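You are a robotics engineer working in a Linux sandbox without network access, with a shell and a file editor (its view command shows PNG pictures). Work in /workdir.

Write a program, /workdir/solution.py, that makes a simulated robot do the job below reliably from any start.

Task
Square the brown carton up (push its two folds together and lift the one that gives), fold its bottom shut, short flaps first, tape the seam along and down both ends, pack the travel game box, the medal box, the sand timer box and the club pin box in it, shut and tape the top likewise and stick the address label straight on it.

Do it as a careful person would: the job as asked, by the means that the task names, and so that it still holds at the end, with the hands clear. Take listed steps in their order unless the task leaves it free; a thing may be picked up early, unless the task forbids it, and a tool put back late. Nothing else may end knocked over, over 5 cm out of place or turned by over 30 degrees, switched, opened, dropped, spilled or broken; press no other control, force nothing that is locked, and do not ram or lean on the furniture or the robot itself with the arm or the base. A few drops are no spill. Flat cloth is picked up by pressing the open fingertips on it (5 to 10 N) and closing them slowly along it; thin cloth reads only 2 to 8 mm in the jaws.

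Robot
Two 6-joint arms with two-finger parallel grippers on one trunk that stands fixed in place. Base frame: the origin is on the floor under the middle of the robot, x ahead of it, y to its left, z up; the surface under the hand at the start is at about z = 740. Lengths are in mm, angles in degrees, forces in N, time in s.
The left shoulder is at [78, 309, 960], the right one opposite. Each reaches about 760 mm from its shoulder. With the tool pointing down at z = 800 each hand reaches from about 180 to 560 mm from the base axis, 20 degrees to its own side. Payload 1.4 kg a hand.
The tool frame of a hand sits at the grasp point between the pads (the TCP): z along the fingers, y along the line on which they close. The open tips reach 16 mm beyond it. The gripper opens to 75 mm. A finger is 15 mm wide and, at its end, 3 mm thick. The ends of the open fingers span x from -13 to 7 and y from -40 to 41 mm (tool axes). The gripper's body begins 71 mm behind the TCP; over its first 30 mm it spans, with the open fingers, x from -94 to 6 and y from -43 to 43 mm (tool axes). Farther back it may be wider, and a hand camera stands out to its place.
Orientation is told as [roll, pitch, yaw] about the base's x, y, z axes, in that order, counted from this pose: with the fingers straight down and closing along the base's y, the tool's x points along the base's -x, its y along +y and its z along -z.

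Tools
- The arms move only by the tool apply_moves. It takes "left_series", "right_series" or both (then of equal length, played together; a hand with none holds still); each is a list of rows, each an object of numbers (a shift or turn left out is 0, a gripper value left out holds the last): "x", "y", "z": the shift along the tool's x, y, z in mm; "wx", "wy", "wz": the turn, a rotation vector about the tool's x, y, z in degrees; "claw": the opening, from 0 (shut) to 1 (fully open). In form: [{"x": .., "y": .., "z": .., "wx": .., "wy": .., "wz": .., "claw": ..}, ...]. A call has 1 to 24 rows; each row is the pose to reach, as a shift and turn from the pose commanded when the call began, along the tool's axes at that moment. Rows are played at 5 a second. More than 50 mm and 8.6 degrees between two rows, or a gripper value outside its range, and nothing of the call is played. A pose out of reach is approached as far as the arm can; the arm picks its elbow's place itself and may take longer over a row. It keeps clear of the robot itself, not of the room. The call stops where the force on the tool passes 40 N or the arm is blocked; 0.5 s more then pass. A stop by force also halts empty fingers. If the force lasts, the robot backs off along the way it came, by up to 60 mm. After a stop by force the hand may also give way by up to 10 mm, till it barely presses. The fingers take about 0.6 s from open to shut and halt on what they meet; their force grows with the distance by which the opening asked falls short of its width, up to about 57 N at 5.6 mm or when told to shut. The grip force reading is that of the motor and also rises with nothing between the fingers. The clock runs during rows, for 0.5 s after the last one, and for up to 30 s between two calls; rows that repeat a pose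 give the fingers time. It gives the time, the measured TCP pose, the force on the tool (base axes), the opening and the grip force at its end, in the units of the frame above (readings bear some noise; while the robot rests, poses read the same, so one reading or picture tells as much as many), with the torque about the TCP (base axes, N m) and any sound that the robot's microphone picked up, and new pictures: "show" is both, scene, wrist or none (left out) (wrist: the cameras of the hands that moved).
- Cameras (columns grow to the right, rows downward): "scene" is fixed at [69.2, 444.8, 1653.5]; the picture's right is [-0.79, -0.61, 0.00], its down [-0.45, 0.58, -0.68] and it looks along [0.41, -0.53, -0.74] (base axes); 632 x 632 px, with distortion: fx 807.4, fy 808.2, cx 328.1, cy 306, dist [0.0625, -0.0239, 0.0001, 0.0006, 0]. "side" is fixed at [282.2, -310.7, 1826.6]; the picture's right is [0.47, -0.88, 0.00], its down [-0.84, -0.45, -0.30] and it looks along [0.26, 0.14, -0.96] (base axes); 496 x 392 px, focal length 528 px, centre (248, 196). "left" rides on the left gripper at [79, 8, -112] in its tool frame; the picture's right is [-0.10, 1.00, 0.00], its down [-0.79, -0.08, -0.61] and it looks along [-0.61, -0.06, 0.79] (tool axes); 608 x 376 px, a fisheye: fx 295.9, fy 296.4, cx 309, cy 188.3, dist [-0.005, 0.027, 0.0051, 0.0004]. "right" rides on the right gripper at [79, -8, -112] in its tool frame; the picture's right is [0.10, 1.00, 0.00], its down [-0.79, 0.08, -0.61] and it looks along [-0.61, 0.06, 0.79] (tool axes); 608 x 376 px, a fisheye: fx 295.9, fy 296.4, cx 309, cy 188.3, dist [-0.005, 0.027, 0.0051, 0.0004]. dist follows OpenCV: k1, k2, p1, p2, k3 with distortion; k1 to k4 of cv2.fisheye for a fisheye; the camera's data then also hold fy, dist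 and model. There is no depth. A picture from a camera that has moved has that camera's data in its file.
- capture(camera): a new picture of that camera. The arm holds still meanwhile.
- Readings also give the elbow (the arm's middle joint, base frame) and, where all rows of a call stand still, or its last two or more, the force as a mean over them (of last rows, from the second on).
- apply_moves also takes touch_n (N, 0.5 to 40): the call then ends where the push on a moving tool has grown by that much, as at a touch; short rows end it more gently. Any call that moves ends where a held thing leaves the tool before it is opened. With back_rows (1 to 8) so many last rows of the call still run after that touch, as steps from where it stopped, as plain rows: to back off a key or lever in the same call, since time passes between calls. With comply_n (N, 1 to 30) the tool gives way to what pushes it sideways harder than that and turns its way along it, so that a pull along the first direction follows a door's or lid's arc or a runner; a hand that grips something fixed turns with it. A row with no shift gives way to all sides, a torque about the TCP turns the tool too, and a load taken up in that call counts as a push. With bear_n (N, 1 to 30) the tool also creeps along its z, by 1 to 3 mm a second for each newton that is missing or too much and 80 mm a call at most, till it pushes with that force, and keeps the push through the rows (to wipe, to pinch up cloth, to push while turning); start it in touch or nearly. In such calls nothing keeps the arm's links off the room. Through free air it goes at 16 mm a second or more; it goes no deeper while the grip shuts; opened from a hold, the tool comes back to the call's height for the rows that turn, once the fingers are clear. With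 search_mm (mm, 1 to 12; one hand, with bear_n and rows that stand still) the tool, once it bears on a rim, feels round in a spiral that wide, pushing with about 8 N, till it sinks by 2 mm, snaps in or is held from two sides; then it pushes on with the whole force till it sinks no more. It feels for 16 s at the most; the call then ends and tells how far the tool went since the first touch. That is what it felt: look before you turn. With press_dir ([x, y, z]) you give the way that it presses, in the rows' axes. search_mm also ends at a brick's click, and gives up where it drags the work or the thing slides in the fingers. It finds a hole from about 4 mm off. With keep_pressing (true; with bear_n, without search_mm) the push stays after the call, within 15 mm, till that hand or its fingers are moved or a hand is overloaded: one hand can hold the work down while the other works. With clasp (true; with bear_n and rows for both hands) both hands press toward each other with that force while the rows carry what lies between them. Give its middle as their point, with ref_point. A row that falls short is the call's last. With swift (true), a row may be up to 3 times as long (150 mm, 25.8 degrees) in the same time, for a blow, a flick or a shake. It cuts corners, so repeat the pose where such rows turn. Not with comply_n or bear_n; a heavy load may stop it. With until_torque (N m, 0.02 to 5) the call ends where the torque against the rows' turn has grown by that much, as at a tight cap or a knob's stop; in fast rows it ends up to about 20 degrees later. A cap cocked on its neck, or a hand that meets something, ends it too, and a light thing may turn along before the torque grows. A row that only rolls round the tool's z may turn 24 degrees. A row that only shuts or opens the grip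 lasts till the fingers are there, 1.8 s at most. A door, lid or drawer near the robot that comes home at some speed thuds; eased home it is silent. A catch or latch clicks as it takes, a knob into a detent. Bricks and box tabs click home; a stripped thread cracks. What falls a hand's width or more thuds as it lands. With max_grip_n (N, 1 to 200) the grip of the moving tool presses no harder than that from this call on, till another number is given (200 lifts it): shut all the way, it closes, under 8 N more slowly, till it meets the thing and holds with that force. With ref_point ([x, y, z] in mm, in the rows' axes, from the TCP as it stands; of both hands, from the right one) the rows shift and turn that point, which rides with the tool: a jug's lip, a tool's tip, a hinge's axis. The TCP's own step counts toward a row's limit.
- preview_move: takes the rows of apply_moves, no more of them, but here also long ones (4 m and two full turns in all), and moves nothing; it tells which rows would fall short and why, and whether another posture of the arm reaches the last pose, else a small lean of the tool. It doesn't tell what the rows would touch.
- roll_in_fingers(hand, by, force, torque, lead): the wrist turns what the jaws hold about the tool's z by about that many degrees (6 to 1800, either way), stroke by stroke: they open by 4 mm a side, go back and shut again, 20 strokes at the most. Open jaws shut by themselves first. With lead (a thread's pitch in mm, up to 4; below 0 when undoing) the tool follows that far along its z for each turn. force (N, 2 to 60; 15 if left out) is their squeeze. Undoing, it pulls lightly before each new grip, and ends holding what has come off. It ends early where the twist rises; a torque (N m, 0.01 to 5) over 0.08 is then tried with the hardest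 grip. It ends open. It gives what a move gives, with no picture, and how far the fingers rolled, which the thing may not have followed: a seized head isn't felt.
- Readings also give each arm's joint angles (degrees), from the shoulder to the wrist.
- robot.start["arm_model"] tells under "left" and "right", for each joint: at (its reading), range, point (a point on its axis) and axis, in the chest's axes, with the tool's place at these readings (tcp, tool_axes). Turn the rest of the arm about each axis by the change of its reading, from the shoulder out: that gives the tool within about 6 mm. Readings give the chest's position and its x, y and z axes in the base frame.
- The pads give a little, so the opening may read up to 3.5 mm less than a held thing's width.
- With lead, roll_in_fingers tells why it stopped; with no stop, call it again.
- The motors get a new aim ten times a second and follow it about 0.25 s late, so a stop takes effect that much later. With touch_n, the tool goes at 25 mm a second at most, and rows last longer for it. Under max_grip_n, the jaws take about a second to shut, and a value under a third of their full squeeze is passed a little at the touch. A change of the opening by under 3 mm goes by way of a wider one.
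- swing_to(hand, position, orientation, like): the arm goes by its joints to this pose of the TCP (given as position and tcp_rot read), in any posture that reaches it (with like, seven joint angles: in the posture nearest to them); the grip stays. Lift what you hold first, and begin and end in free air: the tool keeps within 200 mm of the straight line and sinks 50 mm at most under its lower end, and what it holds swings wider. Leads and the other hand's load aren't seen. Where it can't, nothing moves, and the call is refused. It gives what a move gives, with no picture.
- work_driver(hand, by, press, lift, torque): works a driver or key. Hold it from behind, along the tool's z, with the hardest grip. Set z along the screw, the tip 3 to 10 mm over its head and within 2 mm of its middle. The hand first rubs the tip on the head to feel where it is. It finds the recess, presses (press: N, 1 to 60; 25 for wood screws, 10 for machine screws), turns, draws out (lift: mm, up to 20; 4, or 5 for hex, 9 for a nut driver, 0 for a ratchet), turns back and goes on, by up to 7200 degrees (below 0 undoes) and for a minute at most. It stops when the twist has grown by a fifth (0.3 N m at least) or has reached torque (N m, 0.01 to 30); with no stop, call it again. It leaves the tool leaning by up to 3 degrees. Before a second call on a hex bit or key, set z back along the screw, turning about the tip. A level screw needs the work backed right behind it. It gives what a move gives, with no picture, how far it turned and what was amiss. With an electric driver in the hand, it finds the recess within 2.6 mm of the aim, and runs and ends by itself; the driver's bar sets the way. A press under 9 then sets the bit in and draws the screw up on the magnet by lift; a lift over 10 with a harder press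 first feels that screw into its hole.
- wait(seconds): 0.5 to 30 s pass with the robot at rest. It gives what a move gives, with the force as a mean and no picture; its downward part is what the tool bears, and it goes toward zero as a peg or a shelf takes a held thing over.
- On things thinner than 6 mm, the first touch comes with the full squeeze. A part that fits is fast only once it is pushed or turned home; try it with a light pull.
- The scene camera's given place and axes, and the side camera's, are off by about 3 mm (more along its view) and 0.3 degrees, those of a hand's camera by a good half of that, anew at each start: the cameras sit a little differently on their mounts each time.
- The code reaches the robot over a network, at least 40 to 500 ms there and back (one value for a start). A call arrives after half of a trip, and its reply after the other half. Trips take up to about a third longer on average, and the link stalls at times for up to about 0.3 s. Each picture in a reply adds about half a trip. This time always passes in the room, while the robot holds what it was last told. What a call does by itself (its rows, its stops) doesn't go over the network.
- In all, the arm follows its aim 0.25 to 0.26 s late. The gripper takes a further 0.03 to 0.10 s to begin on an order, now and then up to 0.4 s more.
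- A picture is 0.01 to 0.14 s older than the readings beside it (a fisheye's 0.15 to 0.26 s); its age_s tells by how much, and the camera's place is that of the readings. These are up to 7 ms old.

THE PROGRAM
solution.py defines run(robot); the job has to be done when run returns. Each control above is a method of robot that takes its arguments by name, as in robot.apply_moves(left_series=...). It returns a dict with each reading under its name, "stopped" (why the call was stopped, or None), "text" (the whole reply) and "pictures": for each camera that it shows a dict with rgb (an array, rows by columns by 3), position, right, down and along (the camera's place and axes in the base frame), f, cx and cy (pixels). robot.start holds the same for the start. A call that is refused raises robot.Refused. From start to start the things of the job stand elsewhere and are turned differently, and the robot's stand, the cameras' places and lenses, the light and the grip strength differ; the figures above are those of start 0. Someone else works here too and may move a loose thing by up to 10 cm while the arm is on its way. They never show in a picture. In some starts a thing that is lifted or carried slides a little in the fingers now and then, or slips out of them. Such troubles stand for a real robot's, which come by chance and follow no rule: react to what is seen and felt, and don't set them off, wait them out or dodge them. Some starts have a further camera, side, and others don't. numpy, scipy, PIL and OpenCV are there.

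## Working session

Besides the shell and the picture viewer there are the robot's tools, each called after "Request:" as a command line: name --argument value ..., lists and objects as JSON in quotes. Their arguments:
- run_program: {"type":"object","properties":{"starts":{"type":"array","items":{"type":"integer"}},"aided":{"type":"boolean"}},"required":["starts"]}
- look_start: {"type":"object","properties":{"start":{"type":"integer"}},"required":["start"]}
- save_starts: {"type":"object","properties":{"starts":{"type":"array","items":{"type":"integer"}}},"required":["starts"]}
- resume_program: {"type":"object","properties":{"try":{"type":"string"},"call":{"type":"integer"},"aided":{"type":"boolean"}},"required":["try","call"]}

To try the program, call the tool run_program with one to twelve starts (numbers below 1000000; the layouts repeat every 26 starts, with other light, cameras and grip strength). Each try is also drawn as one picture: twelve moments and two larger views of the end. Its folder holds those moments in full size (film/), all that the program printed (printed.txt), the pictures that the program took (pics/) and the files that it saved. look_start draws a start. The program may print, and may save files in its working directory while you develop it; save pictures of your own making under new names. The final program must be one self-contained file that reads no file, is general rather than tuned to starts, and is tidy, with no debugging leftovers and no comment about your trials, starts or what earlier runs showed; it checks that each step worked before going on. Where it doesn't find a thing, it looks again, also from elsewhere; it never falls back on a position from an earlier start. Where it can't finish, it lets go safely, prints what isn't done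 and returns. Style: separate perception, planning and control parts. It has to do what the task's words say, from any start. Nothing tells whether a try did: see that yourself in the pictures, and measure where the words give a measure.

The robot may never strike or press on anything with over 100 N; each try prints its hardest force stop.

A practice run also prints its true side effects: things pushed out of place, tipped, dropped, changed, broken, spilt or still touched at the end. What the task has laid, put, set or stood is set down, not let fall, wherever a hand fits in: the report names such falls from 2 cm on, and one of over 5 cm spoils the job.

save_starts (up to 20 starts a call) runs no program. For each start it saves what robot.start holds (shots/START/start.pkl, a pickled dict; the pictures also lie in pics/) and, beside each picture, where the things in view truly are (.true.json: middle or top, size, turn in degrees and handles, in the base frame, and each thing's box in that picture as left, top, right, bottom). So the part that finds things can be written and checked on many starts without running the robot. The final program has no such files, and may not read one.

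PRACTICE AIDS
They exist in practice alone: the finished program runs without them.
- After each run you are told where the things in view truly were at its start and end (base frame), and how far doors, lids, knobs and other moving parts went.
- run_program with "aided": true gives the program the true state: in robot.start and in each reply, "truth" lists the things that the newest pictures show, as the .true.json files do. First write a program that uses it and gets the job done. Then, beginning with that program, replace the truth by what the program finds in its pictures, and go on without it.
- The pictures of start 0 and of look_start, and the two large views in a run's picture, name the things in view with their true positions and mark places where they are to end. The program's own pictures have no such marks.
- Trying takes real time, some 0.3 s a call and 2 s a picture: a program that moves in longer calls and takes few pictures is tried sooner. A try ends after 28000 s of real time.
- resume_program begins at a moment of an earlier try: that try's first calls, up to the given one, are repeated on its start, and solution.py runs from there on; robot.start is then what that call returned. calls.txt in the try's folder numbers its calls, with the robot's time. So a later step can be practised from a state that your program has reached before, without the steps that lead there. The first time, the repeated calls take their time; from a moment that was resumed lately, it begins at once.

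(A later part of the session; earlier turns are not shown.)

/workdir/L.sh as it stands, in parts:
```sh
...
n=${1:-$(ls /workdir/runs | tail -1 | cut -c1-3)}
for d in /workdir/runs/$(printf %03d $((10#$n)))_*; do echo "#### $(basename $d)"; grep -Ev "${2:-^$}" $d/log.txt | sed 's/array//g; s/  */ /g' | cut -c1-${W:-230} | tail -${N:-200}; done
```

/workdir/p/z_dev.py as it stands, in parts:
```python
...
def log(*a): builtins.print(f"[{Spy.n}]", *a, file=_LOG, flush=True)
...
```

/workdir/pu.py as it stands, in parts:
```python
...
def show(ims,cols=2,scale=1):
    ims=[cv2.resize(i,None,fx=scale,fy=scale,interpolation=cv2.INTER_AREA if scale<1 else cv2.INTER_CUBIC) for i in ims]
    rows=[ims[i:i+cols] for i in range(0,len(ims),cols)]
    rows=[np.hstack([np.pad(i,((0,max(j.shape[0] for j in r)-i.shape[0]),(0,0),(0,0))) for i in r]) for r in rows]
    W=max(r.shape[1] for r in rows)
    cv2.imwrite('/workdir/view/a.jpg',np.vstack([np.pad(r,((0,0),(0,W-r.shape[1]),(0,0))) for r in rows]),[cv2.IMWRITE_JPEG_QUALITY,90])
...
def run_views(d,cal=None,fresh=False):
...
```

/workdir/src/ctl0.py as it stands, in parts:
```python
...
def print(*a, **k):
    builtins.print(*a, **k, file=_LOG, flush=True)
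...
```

Request:
run_program --starts '[27,28,32,42]' --aided true

```text
start 27: the program ran to its end; ended at 1310 s after 835 calls; force stops 0; side effects: none; picture: runs/055_start27/film.png
truly, at the start (base frame, mm): brown carton middle [360.0, -188.0, 742.0], turned -89.0 degrees; travel game box middle [500.0, 101.0, 757.0], turned -171.0 degrees; brown carton inside top [316.0, -189.0, 818.0], turned -89.0 degrees; medal box middle [473.0, 218.0, 753.0], turned -105.0 degrees; sand timer box middle [291.0, 223.0, 757.0], turned 99.0 degrees; club pin box middle [322.0, 82.0, 752.0], turned -174.0 degrees; address label middle [611.0, 100.0, 815.0], turned -88.0 degrees; brown carton left wall middle [360.0, -153.0, 748.0], turned to 2.0 degrees (shut 90.0, open 0.0); brown carton left bottom flap middle [275.0, -155.0, 748.0], turned to 0.0 degrees (shut 90.0, open 0.0); brown carton left top flap middle [445.0, -151.0, 748.0], turned to 0.0 degrees (shut 90.0, open 0.0); brown carton front bottom flap middle [272.0, -190.0, 742.0], turned to 0.0 degrees (shut 90.0, open 0.0); brown carton front top flap middle [449.0, -186.0, 742.0], turned to 0.0 degrees (shut 90.0, open 0.0); brown carton back wall middle [364.0, -338.0, 751.0], turned to 178.0 degrees (shut 90.0, open 0.0); brown carton back bottom flap middle [275.0, -340.0, 751.0], turned to 0.0 degrees (shut 90.0, open 0.0); brown carton back top flap middle [453.0, -335.0, 751.0], turned to 0.0 degrees (shut 90.0, open 0.0); label feeder middle [646.0, 101.0, 777.0], turned -88.0 degrees
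truly, at the end (base frame, mm): brown carton middle [460.0, -153.0, 792.0], turned -56.0 degrees; travel game box middle [419.0, -186.0, 764.0], turned 124.0 degrees; brown carton inside top [396.0, -196.0, 748.0], turned -56.0 degrees; medal box middle [427.0, -178.0, 794.0], turned 128.0 degrees; sand timer box middle [372.0, -221.0, 764.0], turned -55.0 degrees; club pin box middle [370.0, -223.0, 793.0], turned 124.0 degrees; address label middle [363.0, -225.0, 845.0], turned -146.0 degrees; brown carton back top flap middle [368.0, -223.0, 843.0], turned to 90.1 degrees (shut 90.0, open 0.0); brown carton back wall middle [336.0, -245.0, 792.0], turned to 92.6 degrees (shut 90.0, open 0.0); brown carton right top flap middle [438.0, -261.0, 837.0], turned to 93.8 degrees (shut 90.0, open 0.0); brown carton left top flap middle [358.0, -137.0, 835.0], turned to 95.8 degrees (shut 90.0, open 0.0); brown carton front top flap middle [428.0, -175.0, 843.0], turned to 90.4 degrees (shut 90.0, open 0.0); brown carton right wall middle [460.0, -292.0, 792.0], turned to 87.4 degrees (shut 90.0, open 0.0); brown carton back bottom flap middle [368.0, -223.0, 742.0], turned to 90.0 degrees (shut 90.0, open 0.0); brown carton left wall middle [335.0, -106.0, 792.0], turned to 87.4 degrees (shut 90.0, open 0.0); brown carton right bottom flap middle [438.0, -261.0, 745.0], turned to 89.7 degrees (shut 90.0, open 0.0)
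truly, parts that move: brown carton left wall turns from 90 (shut) to 0 (open) degrees: 2 at the start, 2 to 135 on the way, 87.4 at the end; brown carton left bottom flap turns from 90 (shut) to 0 (open) degrees: 0 at the start, 0 to 163.3 on the way, 89.7 at the end; brown carton left top flap turns from 90 (shut) to 0 (open) degrees: 0 at the start, 0 to 163.8 on the way, 95.8 at the end; brown carton front bottom flap turns from 90 (shut) to 0 (open) degrees: 0 at the start, -0.4 to 90.5 on the way, 90 at the end; brown carton front top flap turns from 90 (shut) to 0 (open) degrees: 0 at the start, 0 to 90.4 on the way, 90.4 at the end; brown carton back wall turns from 90 (shut) to 0 (open) degrees: 178 at the start, 45 to 178 on the way, 92.6 at the end; brown carton back bottom flap turns from 90 (shut) to 0 (open) degrees: 0 at the start, -0.2 to 90.5 on the way, 90 at the end; brown carton back top flap turns from 90 (shut) to 0 (open) degrees: 0 at the start, -0.8 to 90.4 on the way, 90.1 at the end
all done 835 1309.7

start 28: the program ran to its end; ended at 674 s after 378 calls; force stops 0; side effects: none; picture: runs/055_start28/film.png
truly, at the start (base frame, mm): brown carton middle [382.0, -167.0, 742.0], turned -88.0 degrees; travel game box middle [379.0, 27.0, 757.0], turned -18.0 degrees; brown carton inside top [337.0, -169.0, 818.0], turned -88.0 degrees; medal box middle [262.0, 83.0, 753.0], turned -108.0 degrees; sand timer box middle [281.0, 183.0, 757.0], turned 102.0 degrees; club pin box middle [408.0, 209.0, 752.0], turned 37.0 degrees; address label middle [557.0, 58.0, 815.0], turned -67.0 degrees; brown carton front bottom flap middle [293.0, -170.0, 742.0], turned to 0.0 degrees (shut 90.0, open 0.0); brown carton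 left bottom flap middle [295.0, -135.0, 748.0], turned to 0.0 degrees (shut 90.0, open 0.0); brown carton left wall middle [380.0, -132.0, 748.0], turned to 2.0 degrees (shut 90.0, open 0.0); brown carton back bottom flap middle [298.0, -320.0, 751.0], turned to 0.0 degrees (shut 90.0, open 0.0); brown carton back wall middle [387.0, -317.0, 751.0], turned to 178.0 degrees (shut 90.0, open 0.0); brown carton front top flap middle [470.0, -164.0, 742.0], turned to 0.0 degrees (shut 90.0, open 0.0); brown carton left top flap middle [465.0, -129.0, 748.0], turned to 0.0 degrees (shut 90.0, open 0.0); brown carton back top flap middle [476.0, -313.0, 751.0], turned to 0.0 degrees (shut 90.0, open 0.0); label feeder middle [590.0, 72.0, 777.0], turned -67.0 degrees
truly, at the end (base frame, mm): brown carton middle [342.0, -208.0, 866.0], turned -65.0 degrees; travel game box middle [502.0, 248.0, 757.0], turned -89.0 degrees; brown carton inside top [412.0, -176.0, 911.0], turned -65.0 degrees; medal box middle [357.0, 276.0, 753.0], turned -59.0 degrees; sand timer box middle [281.0, 183.0, 757.0], turned 102.0 degrees; club pin box middle [408.0, 209.0, 752.0], turned 37.0 degrees; address label middle [557.0, 58.0, 815.0], turned -67.0 degrees; brown carton front bottom flap middle [370.0, -195.0, 940.0], turned to 53.4 degrees (shut 90.0, open 0.0); brown carton front top flap middle [343.0, -208.0, 778.0], turned to 0.8 degrees (shut 90.0, open 0.0); brown carton right bottom flap middle [445.0, -246.0, 909.0], turned to 96.8 degrees (shut 90.0, open 0.0); brown carton left bottom flap middle [381.0, -112.0, 908.0], turned to 97.9 degrees (shut 90.0, open 0.0); brown carton right wall middle [460.0, -281.0, 866.0], turned to 87.4 degrees (shut 90.0, open 0.0); brown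 carton back bottom flap middle [457.0, -163.0, 940.0], turned to 53.3 degrees (shut 90.0, open 0.0); brown carton left wall middle [367.0, -77.0, 866.0], turned to 87.4 degrees (shut 90.0, open 0.0); brown carton right top flap middle [460.0, -281.0, 782.0], turned to -0.8 degrees (shut 90.0, open 0.0); brown carton back wall middle [484.0, -150.0, 866.0], turned to 92.6 degrees (shut 90.0, open 0.0)
truly, parts that move: brown carton front bottom flap turns from 90 (shut) to 0 (open) degrees: 0 at the start, -0.6 to 90.5 on the way, 53.4 at the end; brown carton left bottom flap turns from 90 (shut) to 0 (open) degrees: 0 at the start, 0 to 164.1 on the way, 97.9 at the end; brown carton left wall turns from 90 (shut) to 0 (open) degrees: 2 at the start, 2 to 135 on the way, 87.4 at the end; brown carton back bottom flap turns from 90 (shut) to 0 (open) degrees: 0 at the start, 0 to 90.5 on the way, 53.3 at the end; brown carton back wall turns from 90 (shut) to 0 (open) degrees: 178 at the start, 45 to 178 on the way, 92.6 at the end; brown carton front top flap turns from 90 (shut) to 0 (open) degrees: 0 at the start, 0 to 3.7 on the way, 0.8 at the end; brown carton left top flap turns from 90 (shut) to 0 (open) degrees: 0 at the start, 0 to 0 on the way, -0 at the end; brown carton back top flap turns from 90 (shut) to 0 (open) degrees: 0 at the start, -0.4 to 2.2 on the way, 0.8 at the end
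FAILED tape the bottom

start 32: the program ran to its end; ended at 732 s after 379 calls; force stops 0; side effects: prize carton back bottom is still touched; prize gun is still touched; picture: runs/055_start32/film.png
truly, at the start (base frame, mm): brown carton middle [459.0, -178.0, 742.0], turned -101.0 degrees; travel game box middle [531.0, 16.0, 757.0], turned -95.0 degrees; brown carton inside top [416.0, -170.0, 818.0], turned -101.0 degrees; medal box middle [450.0, 52.0, 753.0], turned -78.0 degrees; sand timer box middle [372.0, 162.0, 757.0], turned 75.0 degrees; club pin box middle [537.0, 144.0, 752.0], turned 99.0 degrees; address label middle [625.0, 115.0, 815.0], turned -74.0 degrees; brown carton left bottom flap middle [383.0, -128.0, 748.0], turned to 0.0 degrees (shut 90.0, open 0.0); brown carton front bottom flap middle [372.0, -162.0, 742.0], turned to 0.0 degrees (shut 90.0, open 0.0); brown carton back bottom flap middle [344.0, -309.0, 751.0], turned to 0.0 degrees (shut 90.0, open 0.0); brown carton left wall middle [466.0, -144.0, 748.0], turned to 2.0 degrees (shut 90.0, open 0.0); brown carton right bottom flap middle [341.0, -344.0, 744.0], turned to -0.0 degrees (shut 90.0, open 0.0); brown carton back wall middle [431.0, -326.0, 751.0], turned to 178.0 degrees (shut 90.0, open 0.0); brown carton left top flap middle [549.0, -160.0, 748.0], turned to 0.0 degrees (shut 90.0, open 0.0); brown carton right wall middle [425.0, -360.0, 744.0], turned to 2.0 degrees (shut 90.0, open 0.0); brown carton front top flap middle [547.0, -195.0, 742.0], turned to 0.0 degrees (shut 90.0, open 0.0)
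truly, at the end (base frame, mm): brown carton middle [347.0, -246.0, 866.0], turned -57.0 degrees; travel game box middle [437.0, 257.0, 757.0], turned -61.0 degrees; brown carton inside top [411.0, -204.0, 911.0], turned -57.0 degrees; medal box middle [538.0, 269.0, 753.0], turned -90.0 degrees; sand timer box middle [372.0, 162.0, 757.0], turned 75.0 degrees; club pin box middle [537.0, 144.0, 752.0], turned 99.0 degrees; address label middle [625.0, 115.0, 815.0], turned -74.0 degrees; brown carton back bottom flap middle [447.0, -188.0, 917.0], turned to 90.5 degrees (shut 90.0, open 0.0); brown carton left bottom flap middle [371.0, -145.0, 909.0], turned to 96.2 degrees (shut 90.0, open 0.0); brown carton back wall middle [479.0, -167.0, 866.0], turned to 92.6 degrees (shut 90.0, open 0.0); red tape gun middle [298.0, -37.0, 1029.0], turned -58.0 degrees; brown carton left wall middle [352.0, -113.0, 866.0], turned to 87.4 degrees (shut 90.0, open 0.0); brown carton front bottom flap middle [379.0, -225.0, 917.0], turned to 90.4 degrees (shut 90.0, open 0.0); brown carton right bottom flap middle [455.0, -268.0, 909.0], turned to 96.9 degrees (shut 90.0, open 0.0); brown carton back top flap middle [479.0, -167.0, 778.0], turned to 0.7 degrees (shut 90.0, open 0.0); brown carton left top flap middle [352.0, -113.0, 781.0], turned to 0.9 degrees (shut 90.0, open 0.0)
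truly, parts that move: brown carton left bottom flap turns from 90 (shut) to 0 (open) degrees: 0 at the start, 0 to 161.6 on the way, 96.2 at the end; brown carton front bottom flap turns from 90 (shut) to 0 (open) degrees: 0 at the start, -0.7 to 90.5 on the way, 90.4 at the end; brown carton back bottom flap turns from 90 (shut) to 0 (open) degrees: 0 at the start, -0.2 to 90.5 on the way, 90.5 at the end; brown carton left wall turns from 90 (shut) to 0 (open) degrees: 2 at the start, 2 to 135 on the way, 87.4 at the end; brown carton right bottom flap turns from 90 (shut) to 0 (open) degrees: -0 at the start, -0 to 162.1 on the way, 96.9 at the end; brown carton back wall turns from 90 (shut) to 0 (open) degrees: 178 at the start, 45 to 178 on the way, 92.6 at the end; brown carton left top flap turns from 90 (shut) to 0 (open) degrees: 0 at the start, 0 to 1.3 on the way, 0.9 at the end; brown carton right wall turns from 90 (shut) to 0 (open) degrees: 2 at the start, 2 to 135 on the way, 87.4 at the end
FAILED tape the bottom

start 42: the program ran to its end; ended at 1647 s after 894 calls; force stops 0; side effects: none; picture: runs/055_start42/film.png
truly, at the start (base frame, mm): brown carton middle [391.0, -177.0, 742.0], turned -79.0 degrees; travel game box middle [465.0, 44.0, 757.0], turned -99.0 degrees; brown carton inside top [348.0, -185.0, 818.0], turned -79.0 degrees; medal box middle [434.0, 210.0, 753.0], turned 133.0 degrees; sand timer box middle [391.0, 41.0, 757.0], turned 86.0 degrees; club pin box middle [306.0, 90.0, 752.0], turned 20.0 degrees; address label middle [560.0, 149.0, 815.0], turned -82.0 degrees; brown carton front bottom flap middle [304.0, -194.0, 742.0], turned to 0.0 degrees (shut 90.0, open 0.0); brown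 carton back wall middle [420.0, -324.0, 751.0], turned to 178.0 degrees (shut 90.0, open 0.0); brown carton back bottom flap middle [332.0, -341.0, 751.0], turned to 0.0 degrees (shut 90.0, open 0.0); brown carton left bottom flap middle [301.0, -158.0, 748.0], turned to 0.0 degrees (shut 90.0, open 0.0); brown carton left wall middle [385.0, -142.0, 748.0], turned to 2.0 degrees (shut 90.0, open 0.0); brown carton front top flap middle [479.0, -160.0, 742.0], turned to 0.0 degrees (shut 90.0, open 0.0); brown carton back top flap middle [507.0, -307.0, 751.0], turned to 0.0 degrees (shut 90.0, open 0.0); brown carton left top flap middle [468.0, -126.0, 748.0], turned to 0.0 degrees (shut 90.0, open 0.0); red tape gun middle [536.0, -585.0, 769.0], turned 6.0 degrees
truly, at the end (base frame, mm): brown carton middle [476.0, -160.0, 792.0], turned -51.0 degrees; travel game box middle [441.0, -193.0, 764.0], turned 129.0 degrees; brown carton inside top [417.0, -208.0, 748.0], turned -51.0 degrees; medal box middle [448.0, -186.0, 794.0], turned -49.0 degrees; club pin box middle [395.0, -227.0, 793.0], turned -51.0 degrees; address label middle [391.0, -240.0, 845.0], turned -141.0 degrees; brown carton back top flap middle [390.0, -237.0, 843.0], turned to 89.9 degrees (shut 90.0, open 0.0); brown carton back wall middle [360.0, -261.0, 792.0], turned to 92.0 degrees (shut 90.0, open 0.0); brown carton right top flap middle [464.0, -268.0, 839.0], turned to 89.9 degrees (shut 90.0, open 0.0); brown carton left top flap middle [372.0, -152.0, 835.0], turned to 95.7 degrees (shut 90.0, open 0.0); brown carton front top flap middle [447.0, -184.0, 843.0], turned to 90.2 degrees (shut 90.0, open 0.0); brown carton back bottom flap middle [390.0, -237.0, 742.0], turned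 to 90.0 degrees (shut 90.0, open 0.0); brown carton right wall middle [489.0, -297.0, 792.0], turned to 88.0 degrees (shut 90.0, open 0.0); brown carton left wall middle [348.0, -124.0, 792.0], turned to 88.0 degrees (shut 90.0, open 0.0); brown carton right bottom flap middle [464.0, -268.0, 745.0], turned to 89.7 degrees (shut 90.0, open 0.0); brown carton front bottom flap middle [447.0, -184.0, 742.0], turned to 90.0 degrees (shut 90.0, open 0.0)
truly, parts that move: brown carton front bottom flap turns from 90 (shut) to 0 (open) degrees: 0 at the start, -0.9 to 90.5 on the way, 90 at the end; brown carton back wall turns from 90 (shut) to 0 (open) degrees: 178 at the start, 45 to 178 on the way, 92 at the end; brown carton back bottom flap turns from 90 (shut) to 0 (open) degrees: 0 at the start, -0.8 to 90.5 on the way, 90 at the end; brown carton left bottom flap turns from 90 (shut) to 0 (open) degrees: 0 at the start, 0 to 162.9 on the way, 89.7 at the end; brown carton left wall turns from 90 (shut) to 0 (open) degrees: 2 at the start, 2 to 135 on the way, 88 at the end; brown carton front top flap turns from 90 (shut) to 0 (open) degrees: 0 at the start, -0.4 to 90.3 on the way, 90.2 at the end; brown carton back top flap turns from 90 (shut) to 0 (open) degrees: 0 at the start, -0.4 to 90.3 on the way, 89.9 at the end; brown carton left top flap turns from 90 (shut) to 0 (open) degrees: 0 at the start, 0 to 161.1 on the way, 95.7 at the end
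all done 894 1646.5
```

View /workdir/runs/055_start27/film.png

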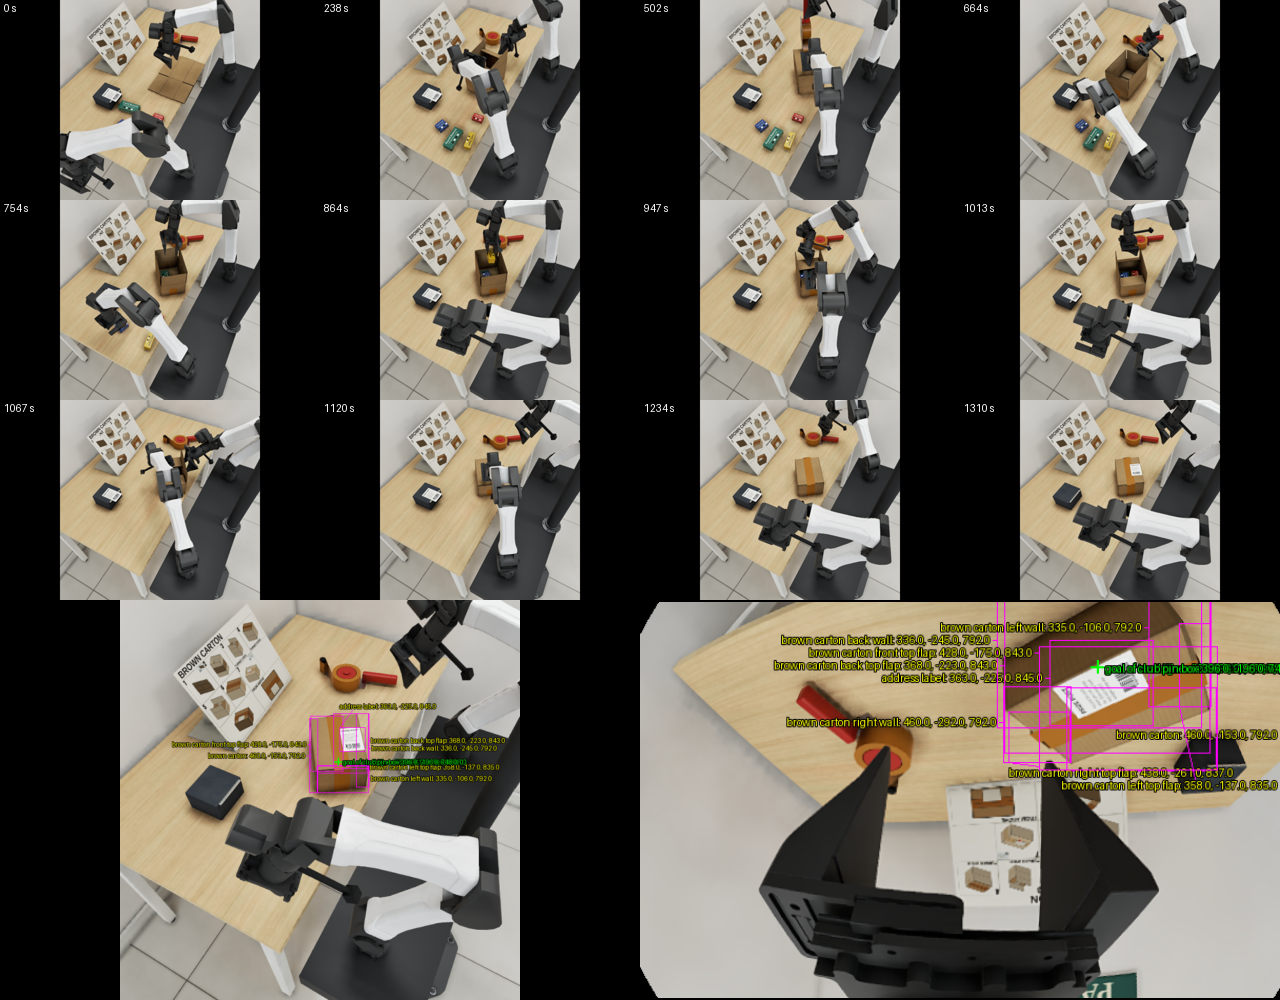

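```bash
cd /workdir; cp -r p p_055; for s in 27 28 32 42; do echo "### $s"; grep -E '==|TROUBLE|FAILED|TEXT' runs/055_start$s/log.txt | grep -v "heard: rip\|held thing left" | sed 's/the commanded pose is now.*//; s/ the / /g' | cut -c1-200 | tr '\n' ' ' | sed 's/\[\([0-9]*\)\] TROUBLE/\n[\1] TROUBLE/g; s/\[\([0-9]*\)\] TEXT/\n[\1] TEXT/g'; echo; done; tail -1 runs/055_start27/log.txt
```

```text
### 27
[0] == 0 find things t=0 [25] == 1 square carton up t=45 [69] == 2 stand it bottom up t=166 [89] == 3 fold short flaps of bottom t=197 [181] == 4 fold long flaps of bottom t=333 [239] == 5 tape bottom t=421 
[318] TEXT ['heard: snap'] [330] == 6 turn it over t=567 [400] == 7 pack travel game box t=664 [464] == 8 pack medal box t=750 [511] == 9 pack sand timer box t=813 [557] == 10 pack club pin box t=877 [584] == 11 fold short flaps of top t=913 [675] == 12 fold long flaps of top t=1038 [718] == 13 tape top t=1100 
[768] TEXT ['heard: snap, rip'] 
[770] TEXT ['heard: snap'] [781] == 14 put tape gun back t=1212 [800] == 15 stick label on t=1234 [833] == 16 take hands clear t=1301 
### 28
[0] == 0 find things t=0 [25] == 1 square carton up t=52 [122] == 2 stand it bottom up t=254 [143] == 3 fold short flaps of bottom t=293 [234] == 4 fold long flaps of bottom t=448 [292] == 5 tape bottom t=549 [378] FAILED attempt:2640 > recover:2631 > search:2123 Trouble('the tape gun is not to be seen') 
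### 32
[0] == 0 find things t=0 [25] == 1 square carton up t=52 
[44] TROUBLE square:2309 > lay_out:2257 > clear:2233 > shift:2221 > observe:2104 travel game box is not where it was [116] == 2 stand it bottom up t=264 [136] == 3 fold short flaps of bottom t=301 [219] == 4 fold long flaps of bottom t=450 [275] == 5 tape bottom t=557 
[315] TROUBLE tape:2505 > pick:2160 > approach:2156 tape gun has moved 
[379] TEXT ['right hand out of reach, approached as far as arm can: row 3 (row 3: arm would meet other arm; short by 3.0 mm and 1.0 degrees)'] 
[379] TROUBLE tape:2507 > lay_tape:2546 > stroke:2519 > servo:1969 > move:1961 > play:1926 > send:1944 a row was out of reach [379] FAILED attempt:2639 AssertionError() 
### 42
[0] == 0 find things t=0 [25] == 1 square carton up t=53 [99] == 2 stand it bottom up t=233 [120] == 3 fold short flaps of bottom t=271 [202] == 4 fold long flaps of bottom t=425 [261] == 5 tape bottom t=535 
[336] TEXT ['heard: snap'] [349] == 6 turn it over t=702 [417] == 7 pack travel game box t=806 [483] == 8 pack medal box t=912 [530] == 9 pack sand timer box t=986 [577] == 10 pack club pin box t=1067 [607] == 11 fold short flaps of top t=1116 [721] == 12 fold long flaps of top t=1315 [766] == 13 tape top t=1395 
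[821] TEXT ['heard: snap, rip'] 
[822] TEXT ['heard: snap'] [835] == 14 put tape gun back t=1531 [856] == 15 stick label on t=1559 [892] == 16 take hands clear t=1636 
[835]    done, cpu 0 wall 2936 {'apply_moves': [604, 2237.4], 'capture': [217, 383.1], 'wait': [14, 207.2]}
```

```bash
cd /workdir; cat > f.sh <<'E'
#!/bin/bash
# f.sh run start from to [extra -v pattern]
sed 's/array//g; s/np.float64//g; s/  */ /g; s/\[ /[/g; s/the commanded pose is now.*//' runs/$1_start$2/log.txt | awk -F'[][]' -v a=$3 -v b=$4 '$2>=a && $2<=b' | grep -Ev "done, cpu${5:+|$5}" | cut -c1-${W:-175}
E
chmod +x f.sh; ./f.sh 055 27 298 322 'locate|learnt|TEXT ..heard: rip(, rip)?.]'; ./f.sh 055 27 750 775 'locate|learnt|TEXT ..heard: rip(, rip)?.]'; echo 42;  ./f.sh 055 42 815 824 'locate|learnt'; echo 32;  ./f.sh 055 32 355 380 'locate|learnt|heard: rip.]'
```

```text
[298] tape (-95, 12.5, 0, (1, -6)) [13.1 -12. 2.3] [-0.2 0.1 -5.1] [1.1 -0.8 2.3]
[299] tape (-60, 12.5, 0, (1, -6)) [-3.4 3.3 1.9] [-0.5 0.5 -5.4] [1.1 -0.8 2.3]
[300] tape (-20, 12.5, 0, (1, -6)) [-1.9 0.7 1.9] [-0.7 0.3 -5.2] [1.1 -0.8 2.3]
[301] tape (20, 12.5, 0, (1, -6)) [-2.1 0.8 1.4] [-1. 0.2 -5. ] [1.1 -0.8 2.3]
[304] tape (60, 12.5, 0, (1, -6)) [2.4 -2.5 0.5] [-0.1 0.6 -6.6] [-0.1 -1.1 0.5]
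[305] tape (100, 12.5, 0, (1, -6)) [-0.2 -0.9 0.2] [-0.5 0.3 -5.8] [-0.1 -1.1 0.5]
[308] tape (101, 18, 0) [-1. 2.9 3.1] [-0.5 -0.8 1.5] [-0.1 -1. 5.5]
[310] tape (104, 18, 52) [-2.5 3.7 4. ] [-0.5 0.1 0.5] [-0.3 -0.8 5.3]
[311] tape (132, -15, 52) [0.8 0.4 1.4] [1.1 0.6 0.7] [-0.3 -0.8 5.3]
[312] tape (126, -15, 52, (-5.5, 0)) [-3.9 12.4 -6.8] [2.3 -3.6 0.5] [-1.9 0. 5.1]
[313] tape (126, -30, 52, (-5.5, -1)) [-3.7 10.8 -0.9] [4.4 -3.2 -0.4] [-1.7 -0.2 5.6]
[314] tape (126, -45, 52, (-5.5, -1)) [-5. 9.1 2.2] [4.1 -3.3 -0.5] [-1.7 -0.2 5.6]
[315] tape (126, -62, 52, (-5.5, -1)) [-6.1 8.4 3.2] [3. -3.5 -0.1] [-1.7 -0.2 5.6]
[316] tape (126.0, -62, 45, (-5.5, 0)) [-6.4 8.7 1.2] [3.6 -3.8 -0.1] [-1.7 -0.2 5.6]
[317] tape (126.0, -62, 40, (-5.5, 0)) [-7.9 9.1 -0.3] [3.3 -3.9 -0.5] [-1.7 -0.2 5.6]
[318] TEXT ['heard: snap']
[318] tape (126.7, -62, 35, (-5.5, 0)) [-8.1 8.8 -1.8] [4.6 -4. -2.3] [-2.4 0.3 5.4]
[750] tape (-126, -30, 0, (5, 1)) [-3. -3.6 -2.7] [-2.7 4. -0.4] [0.9 -0.7 3.8]
[751] tape (-124, 24, 0, (0, 1)) [-3.3 1.4 -1.6] [-0.1 0.1 -0.6] [0.9 -0.7 3.8]
[752] tape (-95, 12.5, 0, (1, -6)) [19.7 -9.3 6.9] [-0. 0.5 -6.6] [1. -0.9 4.2]
[753] tape (-60, 12.5, 0, (1, -6)) [1.3 -0.2 6.7] [-0.1 0.8 -7. ] [1. -0.9 4.2]
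[754] tape (-20, 12.5, 0, (1, -6)) [-1.5 1.8 6.3] [-0.4 0.6 -6.2] [1. -0.9 4.2]
[755] tape (20, 12.5, 0, (1, -6)) [0.2 -0.2 6.3] [-0.4 0.5 -6.3] [1. -0.9 4.2]
[758] tape (60, 12.5, 0, (1, -6)) [2.3 -1.4 5.5] [0.2 0.8 -7.3] [0.3 0.7 0.8]
[759] tape (100, 12.5, 0, (1, -6)) [-2. -1. 5.2] [-0.5 0.3 -6. ] [0.7 0.4 1.4]
[762] tape (101, 18, 0) [-6.9 2.1 3.5] [-0.8 -0.8 1.2] [0.5 -1.5 5.4]
[764] tape (104, 18, 52) [-4.1 3.5 2.3] [-3.9 0.2 1.6] [0.5 -1.5 5.4]
[765] tape (132, -15, 52) [-1.7 -2.6 1.8] [-3.4 -0.8 0.6] [0.5 -1.5 5.4]
[766] tape (126, -15, 52, (-5.5, 0)) [-1.9 5.2 -4.1] [-0.5 -4.7 0.7] [0.5 -1.5 5.4]
[767] tape (126, -30, 52, (-5.5, -1)) [-1. 4.4 4.2] [-0.5 -4.5 0.4] [0.5 -1.5 5.4]
[768] TEXT ['heard: snap, rip']
[768] tape (126, -45, 52, (-5.5, -1)) [-2.1 3. 1.7] [-0.6 -4.8 0.1] [0.5 -1.5 5.4]
[769] tape (126, -62, 52, (-5.5, -1)) [-2.2 1.7 1.6] [-0.8 -4.9 0.1] [0.5 -1.5 5.4]
[770] TEXT ['heard: snap']
[775] held as meant: 0.34
[775] held: turn 16 shift 4.0,20.0 support 0.72
[775] truth [] seen (([478.2, -586.4, 813.6]), ([1.5, -0.8, -20.7, 1. ]), ([-0. , -15.8, 0. ]))
42
[816] tape (104, 18, 52) [-4.2 5.2 0.8] [0.3 0.6 0.9] [-0.2 -1.8 5.2]
[817] tape (132, -15, 52) [-2.5 1.1 -0.9] [0.5 0.2 0.1] [-0.2 -1.8 5.2]
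[818] TEXT ['heard: rip']
[818] tape (126, -15, 52, (-5.5, 0)) [-1. 23.3 -5.6] [6.7 -2.1 0.2] [0.7 -1.3 5.6]
[819] TEXT ['heard: rip']
[819] tape (126, -30, 52, (-5.5, -1)) [-8.2 15.3 -1.6] [5.3 -2.8 -0.8] [0.7 -1.3 5.6]
[820] TEXT ['heard: rip']
[820] tape (126, -45, 52, (-5.5, -1)) [-9.9 14.8 1.6] [4.1 -2.8 -0.3] [0.7 -1.3 5.6]
[821] TEXT ['heard: snap, rip']
[821] tape (126, -62, 52, (-5.5, -1)) [-9.4 14.4 2.2] [5.3 -2.8 -0.8] [0.7 -1.3 5.6]
[822] TEXT ['heard: snap']
32
[355] held as meant: 0.79
[355] held: turn 12 shift 0.0,12.0 support 0.55
[355] truth [] seen (([475.6, -564.9, 817.2]), ([-0.6, -0.1, -0.4, 1. ]), ([0.1, -0.3, 0. ]))
[355] aside [-0.2 -0.8 -0.5] -50.0 19 ('left', 31, 25, 13)
[358] held as meant: 0.40
[358] held: turn 0 shift 8.0,4.0 support 0.94
[358] truth [] seen (([544.4, -388.8, 997.2]), ([-9.6, -0.6, -2.3, 1. ]), ([-0.7, 3.2, 1.7]))
[362] tape (-126, -55, 0, (5, 0)) [1.1 -0.3 -1.8] [-1.9 4.5 -1.6] [2.5 -1.8 2. ]
[363] tape (-126, -30, 0, (5, 1)) [1.1 -0.7 -0.2] [-2.2 4.3 0.1] [2.5 -1.8 2. ]
[364] tape (-124, 24, 0, (0, 1)) [-4.8 1.4 -3.4] [0.1 0.2 0.2] [2.5 -1.8 2. ]
[365] tape (-95, 12.5, 0, (1, -6)) [15.9 -13.9 2.4] [-0.2 0. -5.1] [2.3 -1.5 1.8]
[366] tape (-60, 12.5, 0, (1, -6)) [-0.5 -0.2 2.7] [-0.3 0.5 -6. ] [2.4 -1.5 2.7]
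[367] tape (-20, 12.5, 0, (1, -6)) [-1.7 0.4 2.9] [-0.4 0.4 -6.1] [2.4 -1.5 2.7]
[368] TEXT ['heard: rip, rip']
[368] tape (20, 12.5, 0, (1, -6)) [0.7 0.1 2.3] [0.2 0.9 -7.4] [2.4 -1.5 2.7]
[371] tape (60, 12.5, 0, (1, -6)) [1.8 -1.3 2.3] [0.1 0.6 -6.9] [-1.7 1.4 -0.4]
[372] tape (100, 12.5, 0, (1, -6)) [0.7 -0.7 2.2] [0.3 0.7 -7.4] [-1.7 1.4 0.5]
[375] tape (101, 18, 0) [-4. 4.5 2.3] [0.3 -0.1 -0.4] [-2.5 -0.9 7.5]
[377] tape (104, 18, 52) [-6.6 2.2 0.9] [-2.8 0.1 1.2] [-2.7 -0.8 7.4]
[378] tape (132, -15, 52) [-0.8 -1.3 1.7] [-1.6 0.2 1.5] [-2.7 -0.8 7.4]
[379] TEXT ['right hand out of reach, approached as far as the arm can: row 3 (row 3: the arm would meet the other arm; short by 3.0 mm and 1.0 degrees)']
[379] TROUBLE tape:2507 > lay_tape:2546 > stroke:2519 > servo:1969 > move:1961 > play:1926 > send:1944 a row was out of reach
[379] FAILED attempt:2639 AssertionError()
```

```bash
cd /workdir; W=230 ./f.sh 055 28 292 380 ; echo 32; W=200 ./f.sh 055 32 36 54; W=200 ./f.sh 055 32 308 316
```

```text
[292] locate 1.3 [408.6 -202.3 865.5] -55.3 support 0.88/571 tint 0.97 {'skew': 88, 'near': 50, 'right': 96, 'far': 52, 'left': 99}
[292] truth [408.5 -202.5 866. ] -55.0 fbf53 ftf1 kbf52 kw93 lbf98 ltf0 lw87 rbf97 rw87
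[292] learnt [408.9 -202.5 865.5] -55.3 0.89 [52, 50]
[292] == 5 tape the bottom t=549
[295] locate 1.3 [434.6 -526.5 769. ] 7.2 support 0.75/204 tint 0.56 {}
[295] truth []
[295] learnt [436. -526.9 769. ] 6.6 0.76 []
[299] pick miss [3.4 -1.1 -2.6]
[300] width 22.0 22.0
[303] held as meant: 0.92
[303] truth [] seen (([409.1, -570.2, 814.7]), ([-0.4, -0.2, -0.8, 1. ]), ([-0.2, 0.8, -0.5]))
[305] put miss [-1.5 0.9 -1.1]
[310] locate 1.3 [411.5 -570. 769. ] 27.8 support 0.80/192 tint 0.68 {}
[310] truth []
[310] learnt [412.8 -570.4 769. ] 26.8 0.76 []
[316] locate 1.3 [407.7 -201. 865.5] -55.4 support 0.91/479 tint 0.90 {'skew': 88, 'near': 51, 'right': 95, 'far': 51, 'left': 99}
[316] truth [408.5 -202.5 866. ] -55.0 fbf53 ftf1 kbf52 ktf1 kw93 lbf98 ltf0 lw87 rbf97 rw87
[316] learnt [407.9 -200.7 865.5] -55.5 0.90 []
[325] hold [1.2 -1.4 2.8] [-0.1 0.3 -10.6]
[328] locate 1.3 [406.9 -199.8 865.5] -55.6 support 0.89/357 tint 0.99 {'skew': 88, 'near': 94, 'far': 88}
[328] locate 1.3 [406.4 -199.9 865.5] -55.7 support 0.91/362 tint 1.00 {'skew': 89, 'near': 90, 'right': 97, 'far': 98, 'left': 96}
[328] truth [409. -202.5 866. ] -55.0 fbf90 ftf1 kbf90 ktf1 kw93 lbf98 ltf0 lw87 rbf97
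[331] locate 1.3 [410.7 -569.1 769. ] 27.6 support 0.77/199 tint 0.68 {}
[331] truth []
[334] pick miss [0.9 0.3 -1.4]
[335] width 21.7 22.0
[337] held as meant: 0.62
[337] held: turn 0 shift 0.0,0.0 support 0.71
[337] truth [] seen (([411.9, -571.6, 818.6]), ([-0.4, -0.2, -0.3, 1. ]), ([0.2, -0.4, 0.1]))
[337] aside [-0.2 -0.8 -0.5] -50.0 16 ('left', 24, 28, 14)
[338] TEXT ['stopped in row 24 (right hand): the held thing left the tool; 
[338] TROUBLE tape:2507 > lay_tape:2526 > _spy_travel:2691 > travel:1996 > play:1926 > send:1944 stopped in row 24 (right hand): the held thing left the tool; 
[343] travel right miss [-12.4 -3.3 -20.5] 4.8
[344] travel left miss [5. -10.5 13. ] 5.6
[349] locate 1.3 [411.1 -177.9 865.5] -66.3 support 0.83/521 tint 0.99 {'skew': 88, 'near': 52, 'right': 79, 'far': 53, 'left': 89}
[349] truth [413. -179. 866.] -65.0 fbf53 ftf1 kbf53 kw93 lbf98 ltf0 lw87 rbf97 rtf-1 rw87
[349] learnt [411. -178.1 865.5] -66.2 0.83 [88, 51, 78, 53, 89]
[354] locate 1.3 [415.3 -583.5 769. ] 13.8 support 0.08/289 tint 0.00 {}
[354] locate 1.0 [561.5 -563.4 769. ] 55.3 support 0.29/295 tint 0.22 {}
[354] truth []
[359] travel left miss [11.6 -11.7 30.7] 5.1
[364] locate 1.3 [393. -568.7 769. ] 37.6 support 0.06/312 tint 0.00 {}
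[364] locate 1.0 [545.3 -510.9 769. ] -9.9 support 0.28/330 tint 0.20 {}
[364] truth []
[369] travel left miss [11.6 -11.7 30.7] 5.1
[374] locate 1.3 [411.9 -585.5 769. ] 28.7 support 0.08/346 tint 0.00 {}
[374] locate 1.0 [564.3 -564.9 769. ] 51.7 support 0.26/294 tint 0.22 {}
[374] truth []
[378] FAILED attempt:2640 > recover:2631 > search:2123 Trouble('the tape gun is not to be seen')
32
[39] put miss [8.6 -3.1 10.7]
[44] locate 1.3 [442.3 248.9 757. ] 122.4 support 0.38/113 tint 0.72 {}
[44] locate 1.0 [461.8 225.1 757. ] 124.0 support 0.50/124 tint 0.58 {}
[44] truth ['[437.0, 257.0, 757.0] -61.0']
[44] TROUBLE square:2309 > lay_out:2257 > clear:2233 > shift:2221 > observe:2104 the travel game box is not where it was
[53] locate 1.3 [450. -253. 746.1] -100.1 support 0.89/451 tint 1.00 {'skew': 2}
[53] truth [445. -252. 746.5] -101.0 fbf0 ftf0 kbf0 kw178 lbf0 ltf0 lw2 rbf0 rw2
[53] learnt [449.9 -253.4 746.1] -100.3 0.91 [2]
[309] hold [1.8 -2.1 2.8] [0.7 -0.6 -11.1]
[312] locate 1.3 [414.4 -201.3 865.5] -55.7 support 0.93/461 tint 1.00 {'skew': 87, 'near': 92, 'far': 89}
[312] locate 1.3 [414.2 -201.8 865.5] -56.1 support 0.95/466 tint 1.00 {'skew': 88, 'near': 89, 'right': 96, 'far': 92, 'left': 98}
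[312] truth [409.5 -202.5 866. ] -56.0 fbf90 ftf1 kbf90 ktf1 kw93 lbf96 ltf1 lw87 rbf97
[315] locate 1.3 [474.1 -564.6 769. ] 38.0 support 0.77/201 tint 0.78 {}
[315] truth []
[315] TROUBLE tape:2505 > pick:2160 > approach:2156 the tape gun has moved
```

```bash
cd /workdir; cat > t_v.py <<'E'
from pu import *
run=sys.argv[1]; M=run_views(run); ns=eval(sys.argv[2])
show([cv2.resize(cv2.imread(m['file']),None,fx=1,fy=1)[:400] if m['camera']!='scene' else cv2.imread(m['file'])[:400] for n in ns for m in M if m['n']==n],int(sys.argv[3]) if len(sys.argv)>3 else 2,float(sys.argv[4]) if len(sys.argv)>4 else 1)
print([(m['n'],m['camera']) for m in M if min(ns)-3<=m['n']<=max(ns)+3])
E
python3 t_v.py 055_start28 '[337,347,352,354]' 2 .9; for s in 27 42; do grep -E "travel .* miss|held: turn" runs/055_start$s/log.txt | sed 's/  */ /g' | tr '\n' ';' | cut -c1-2200; echo; done
```

```text
[(337, 'right'), (346, 'scene'), (347, 'side'), (348, 'left'), (349, 'right'), (351, 'scene'), (352, 'side'), (353, 'left'), (354, 'right'), (355, 'scene'), (356, 'side'), (357, 'left')]
[287] held: turn 12 shift 0.0,12.0 support 0.66;[324] held: turn 12 shift 0.0,12.0 support 0.68;[775] held: turn 16 shift 4.0,20.0 support 0.72;

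[36] held: turn 0 shift -4.0,12.0 support 1.00;[306] held: turn 0 shift 0.0,4.0 support 0.88;[826] travel right miss [ 3.1 -0.8 7.4] 0.6;
```

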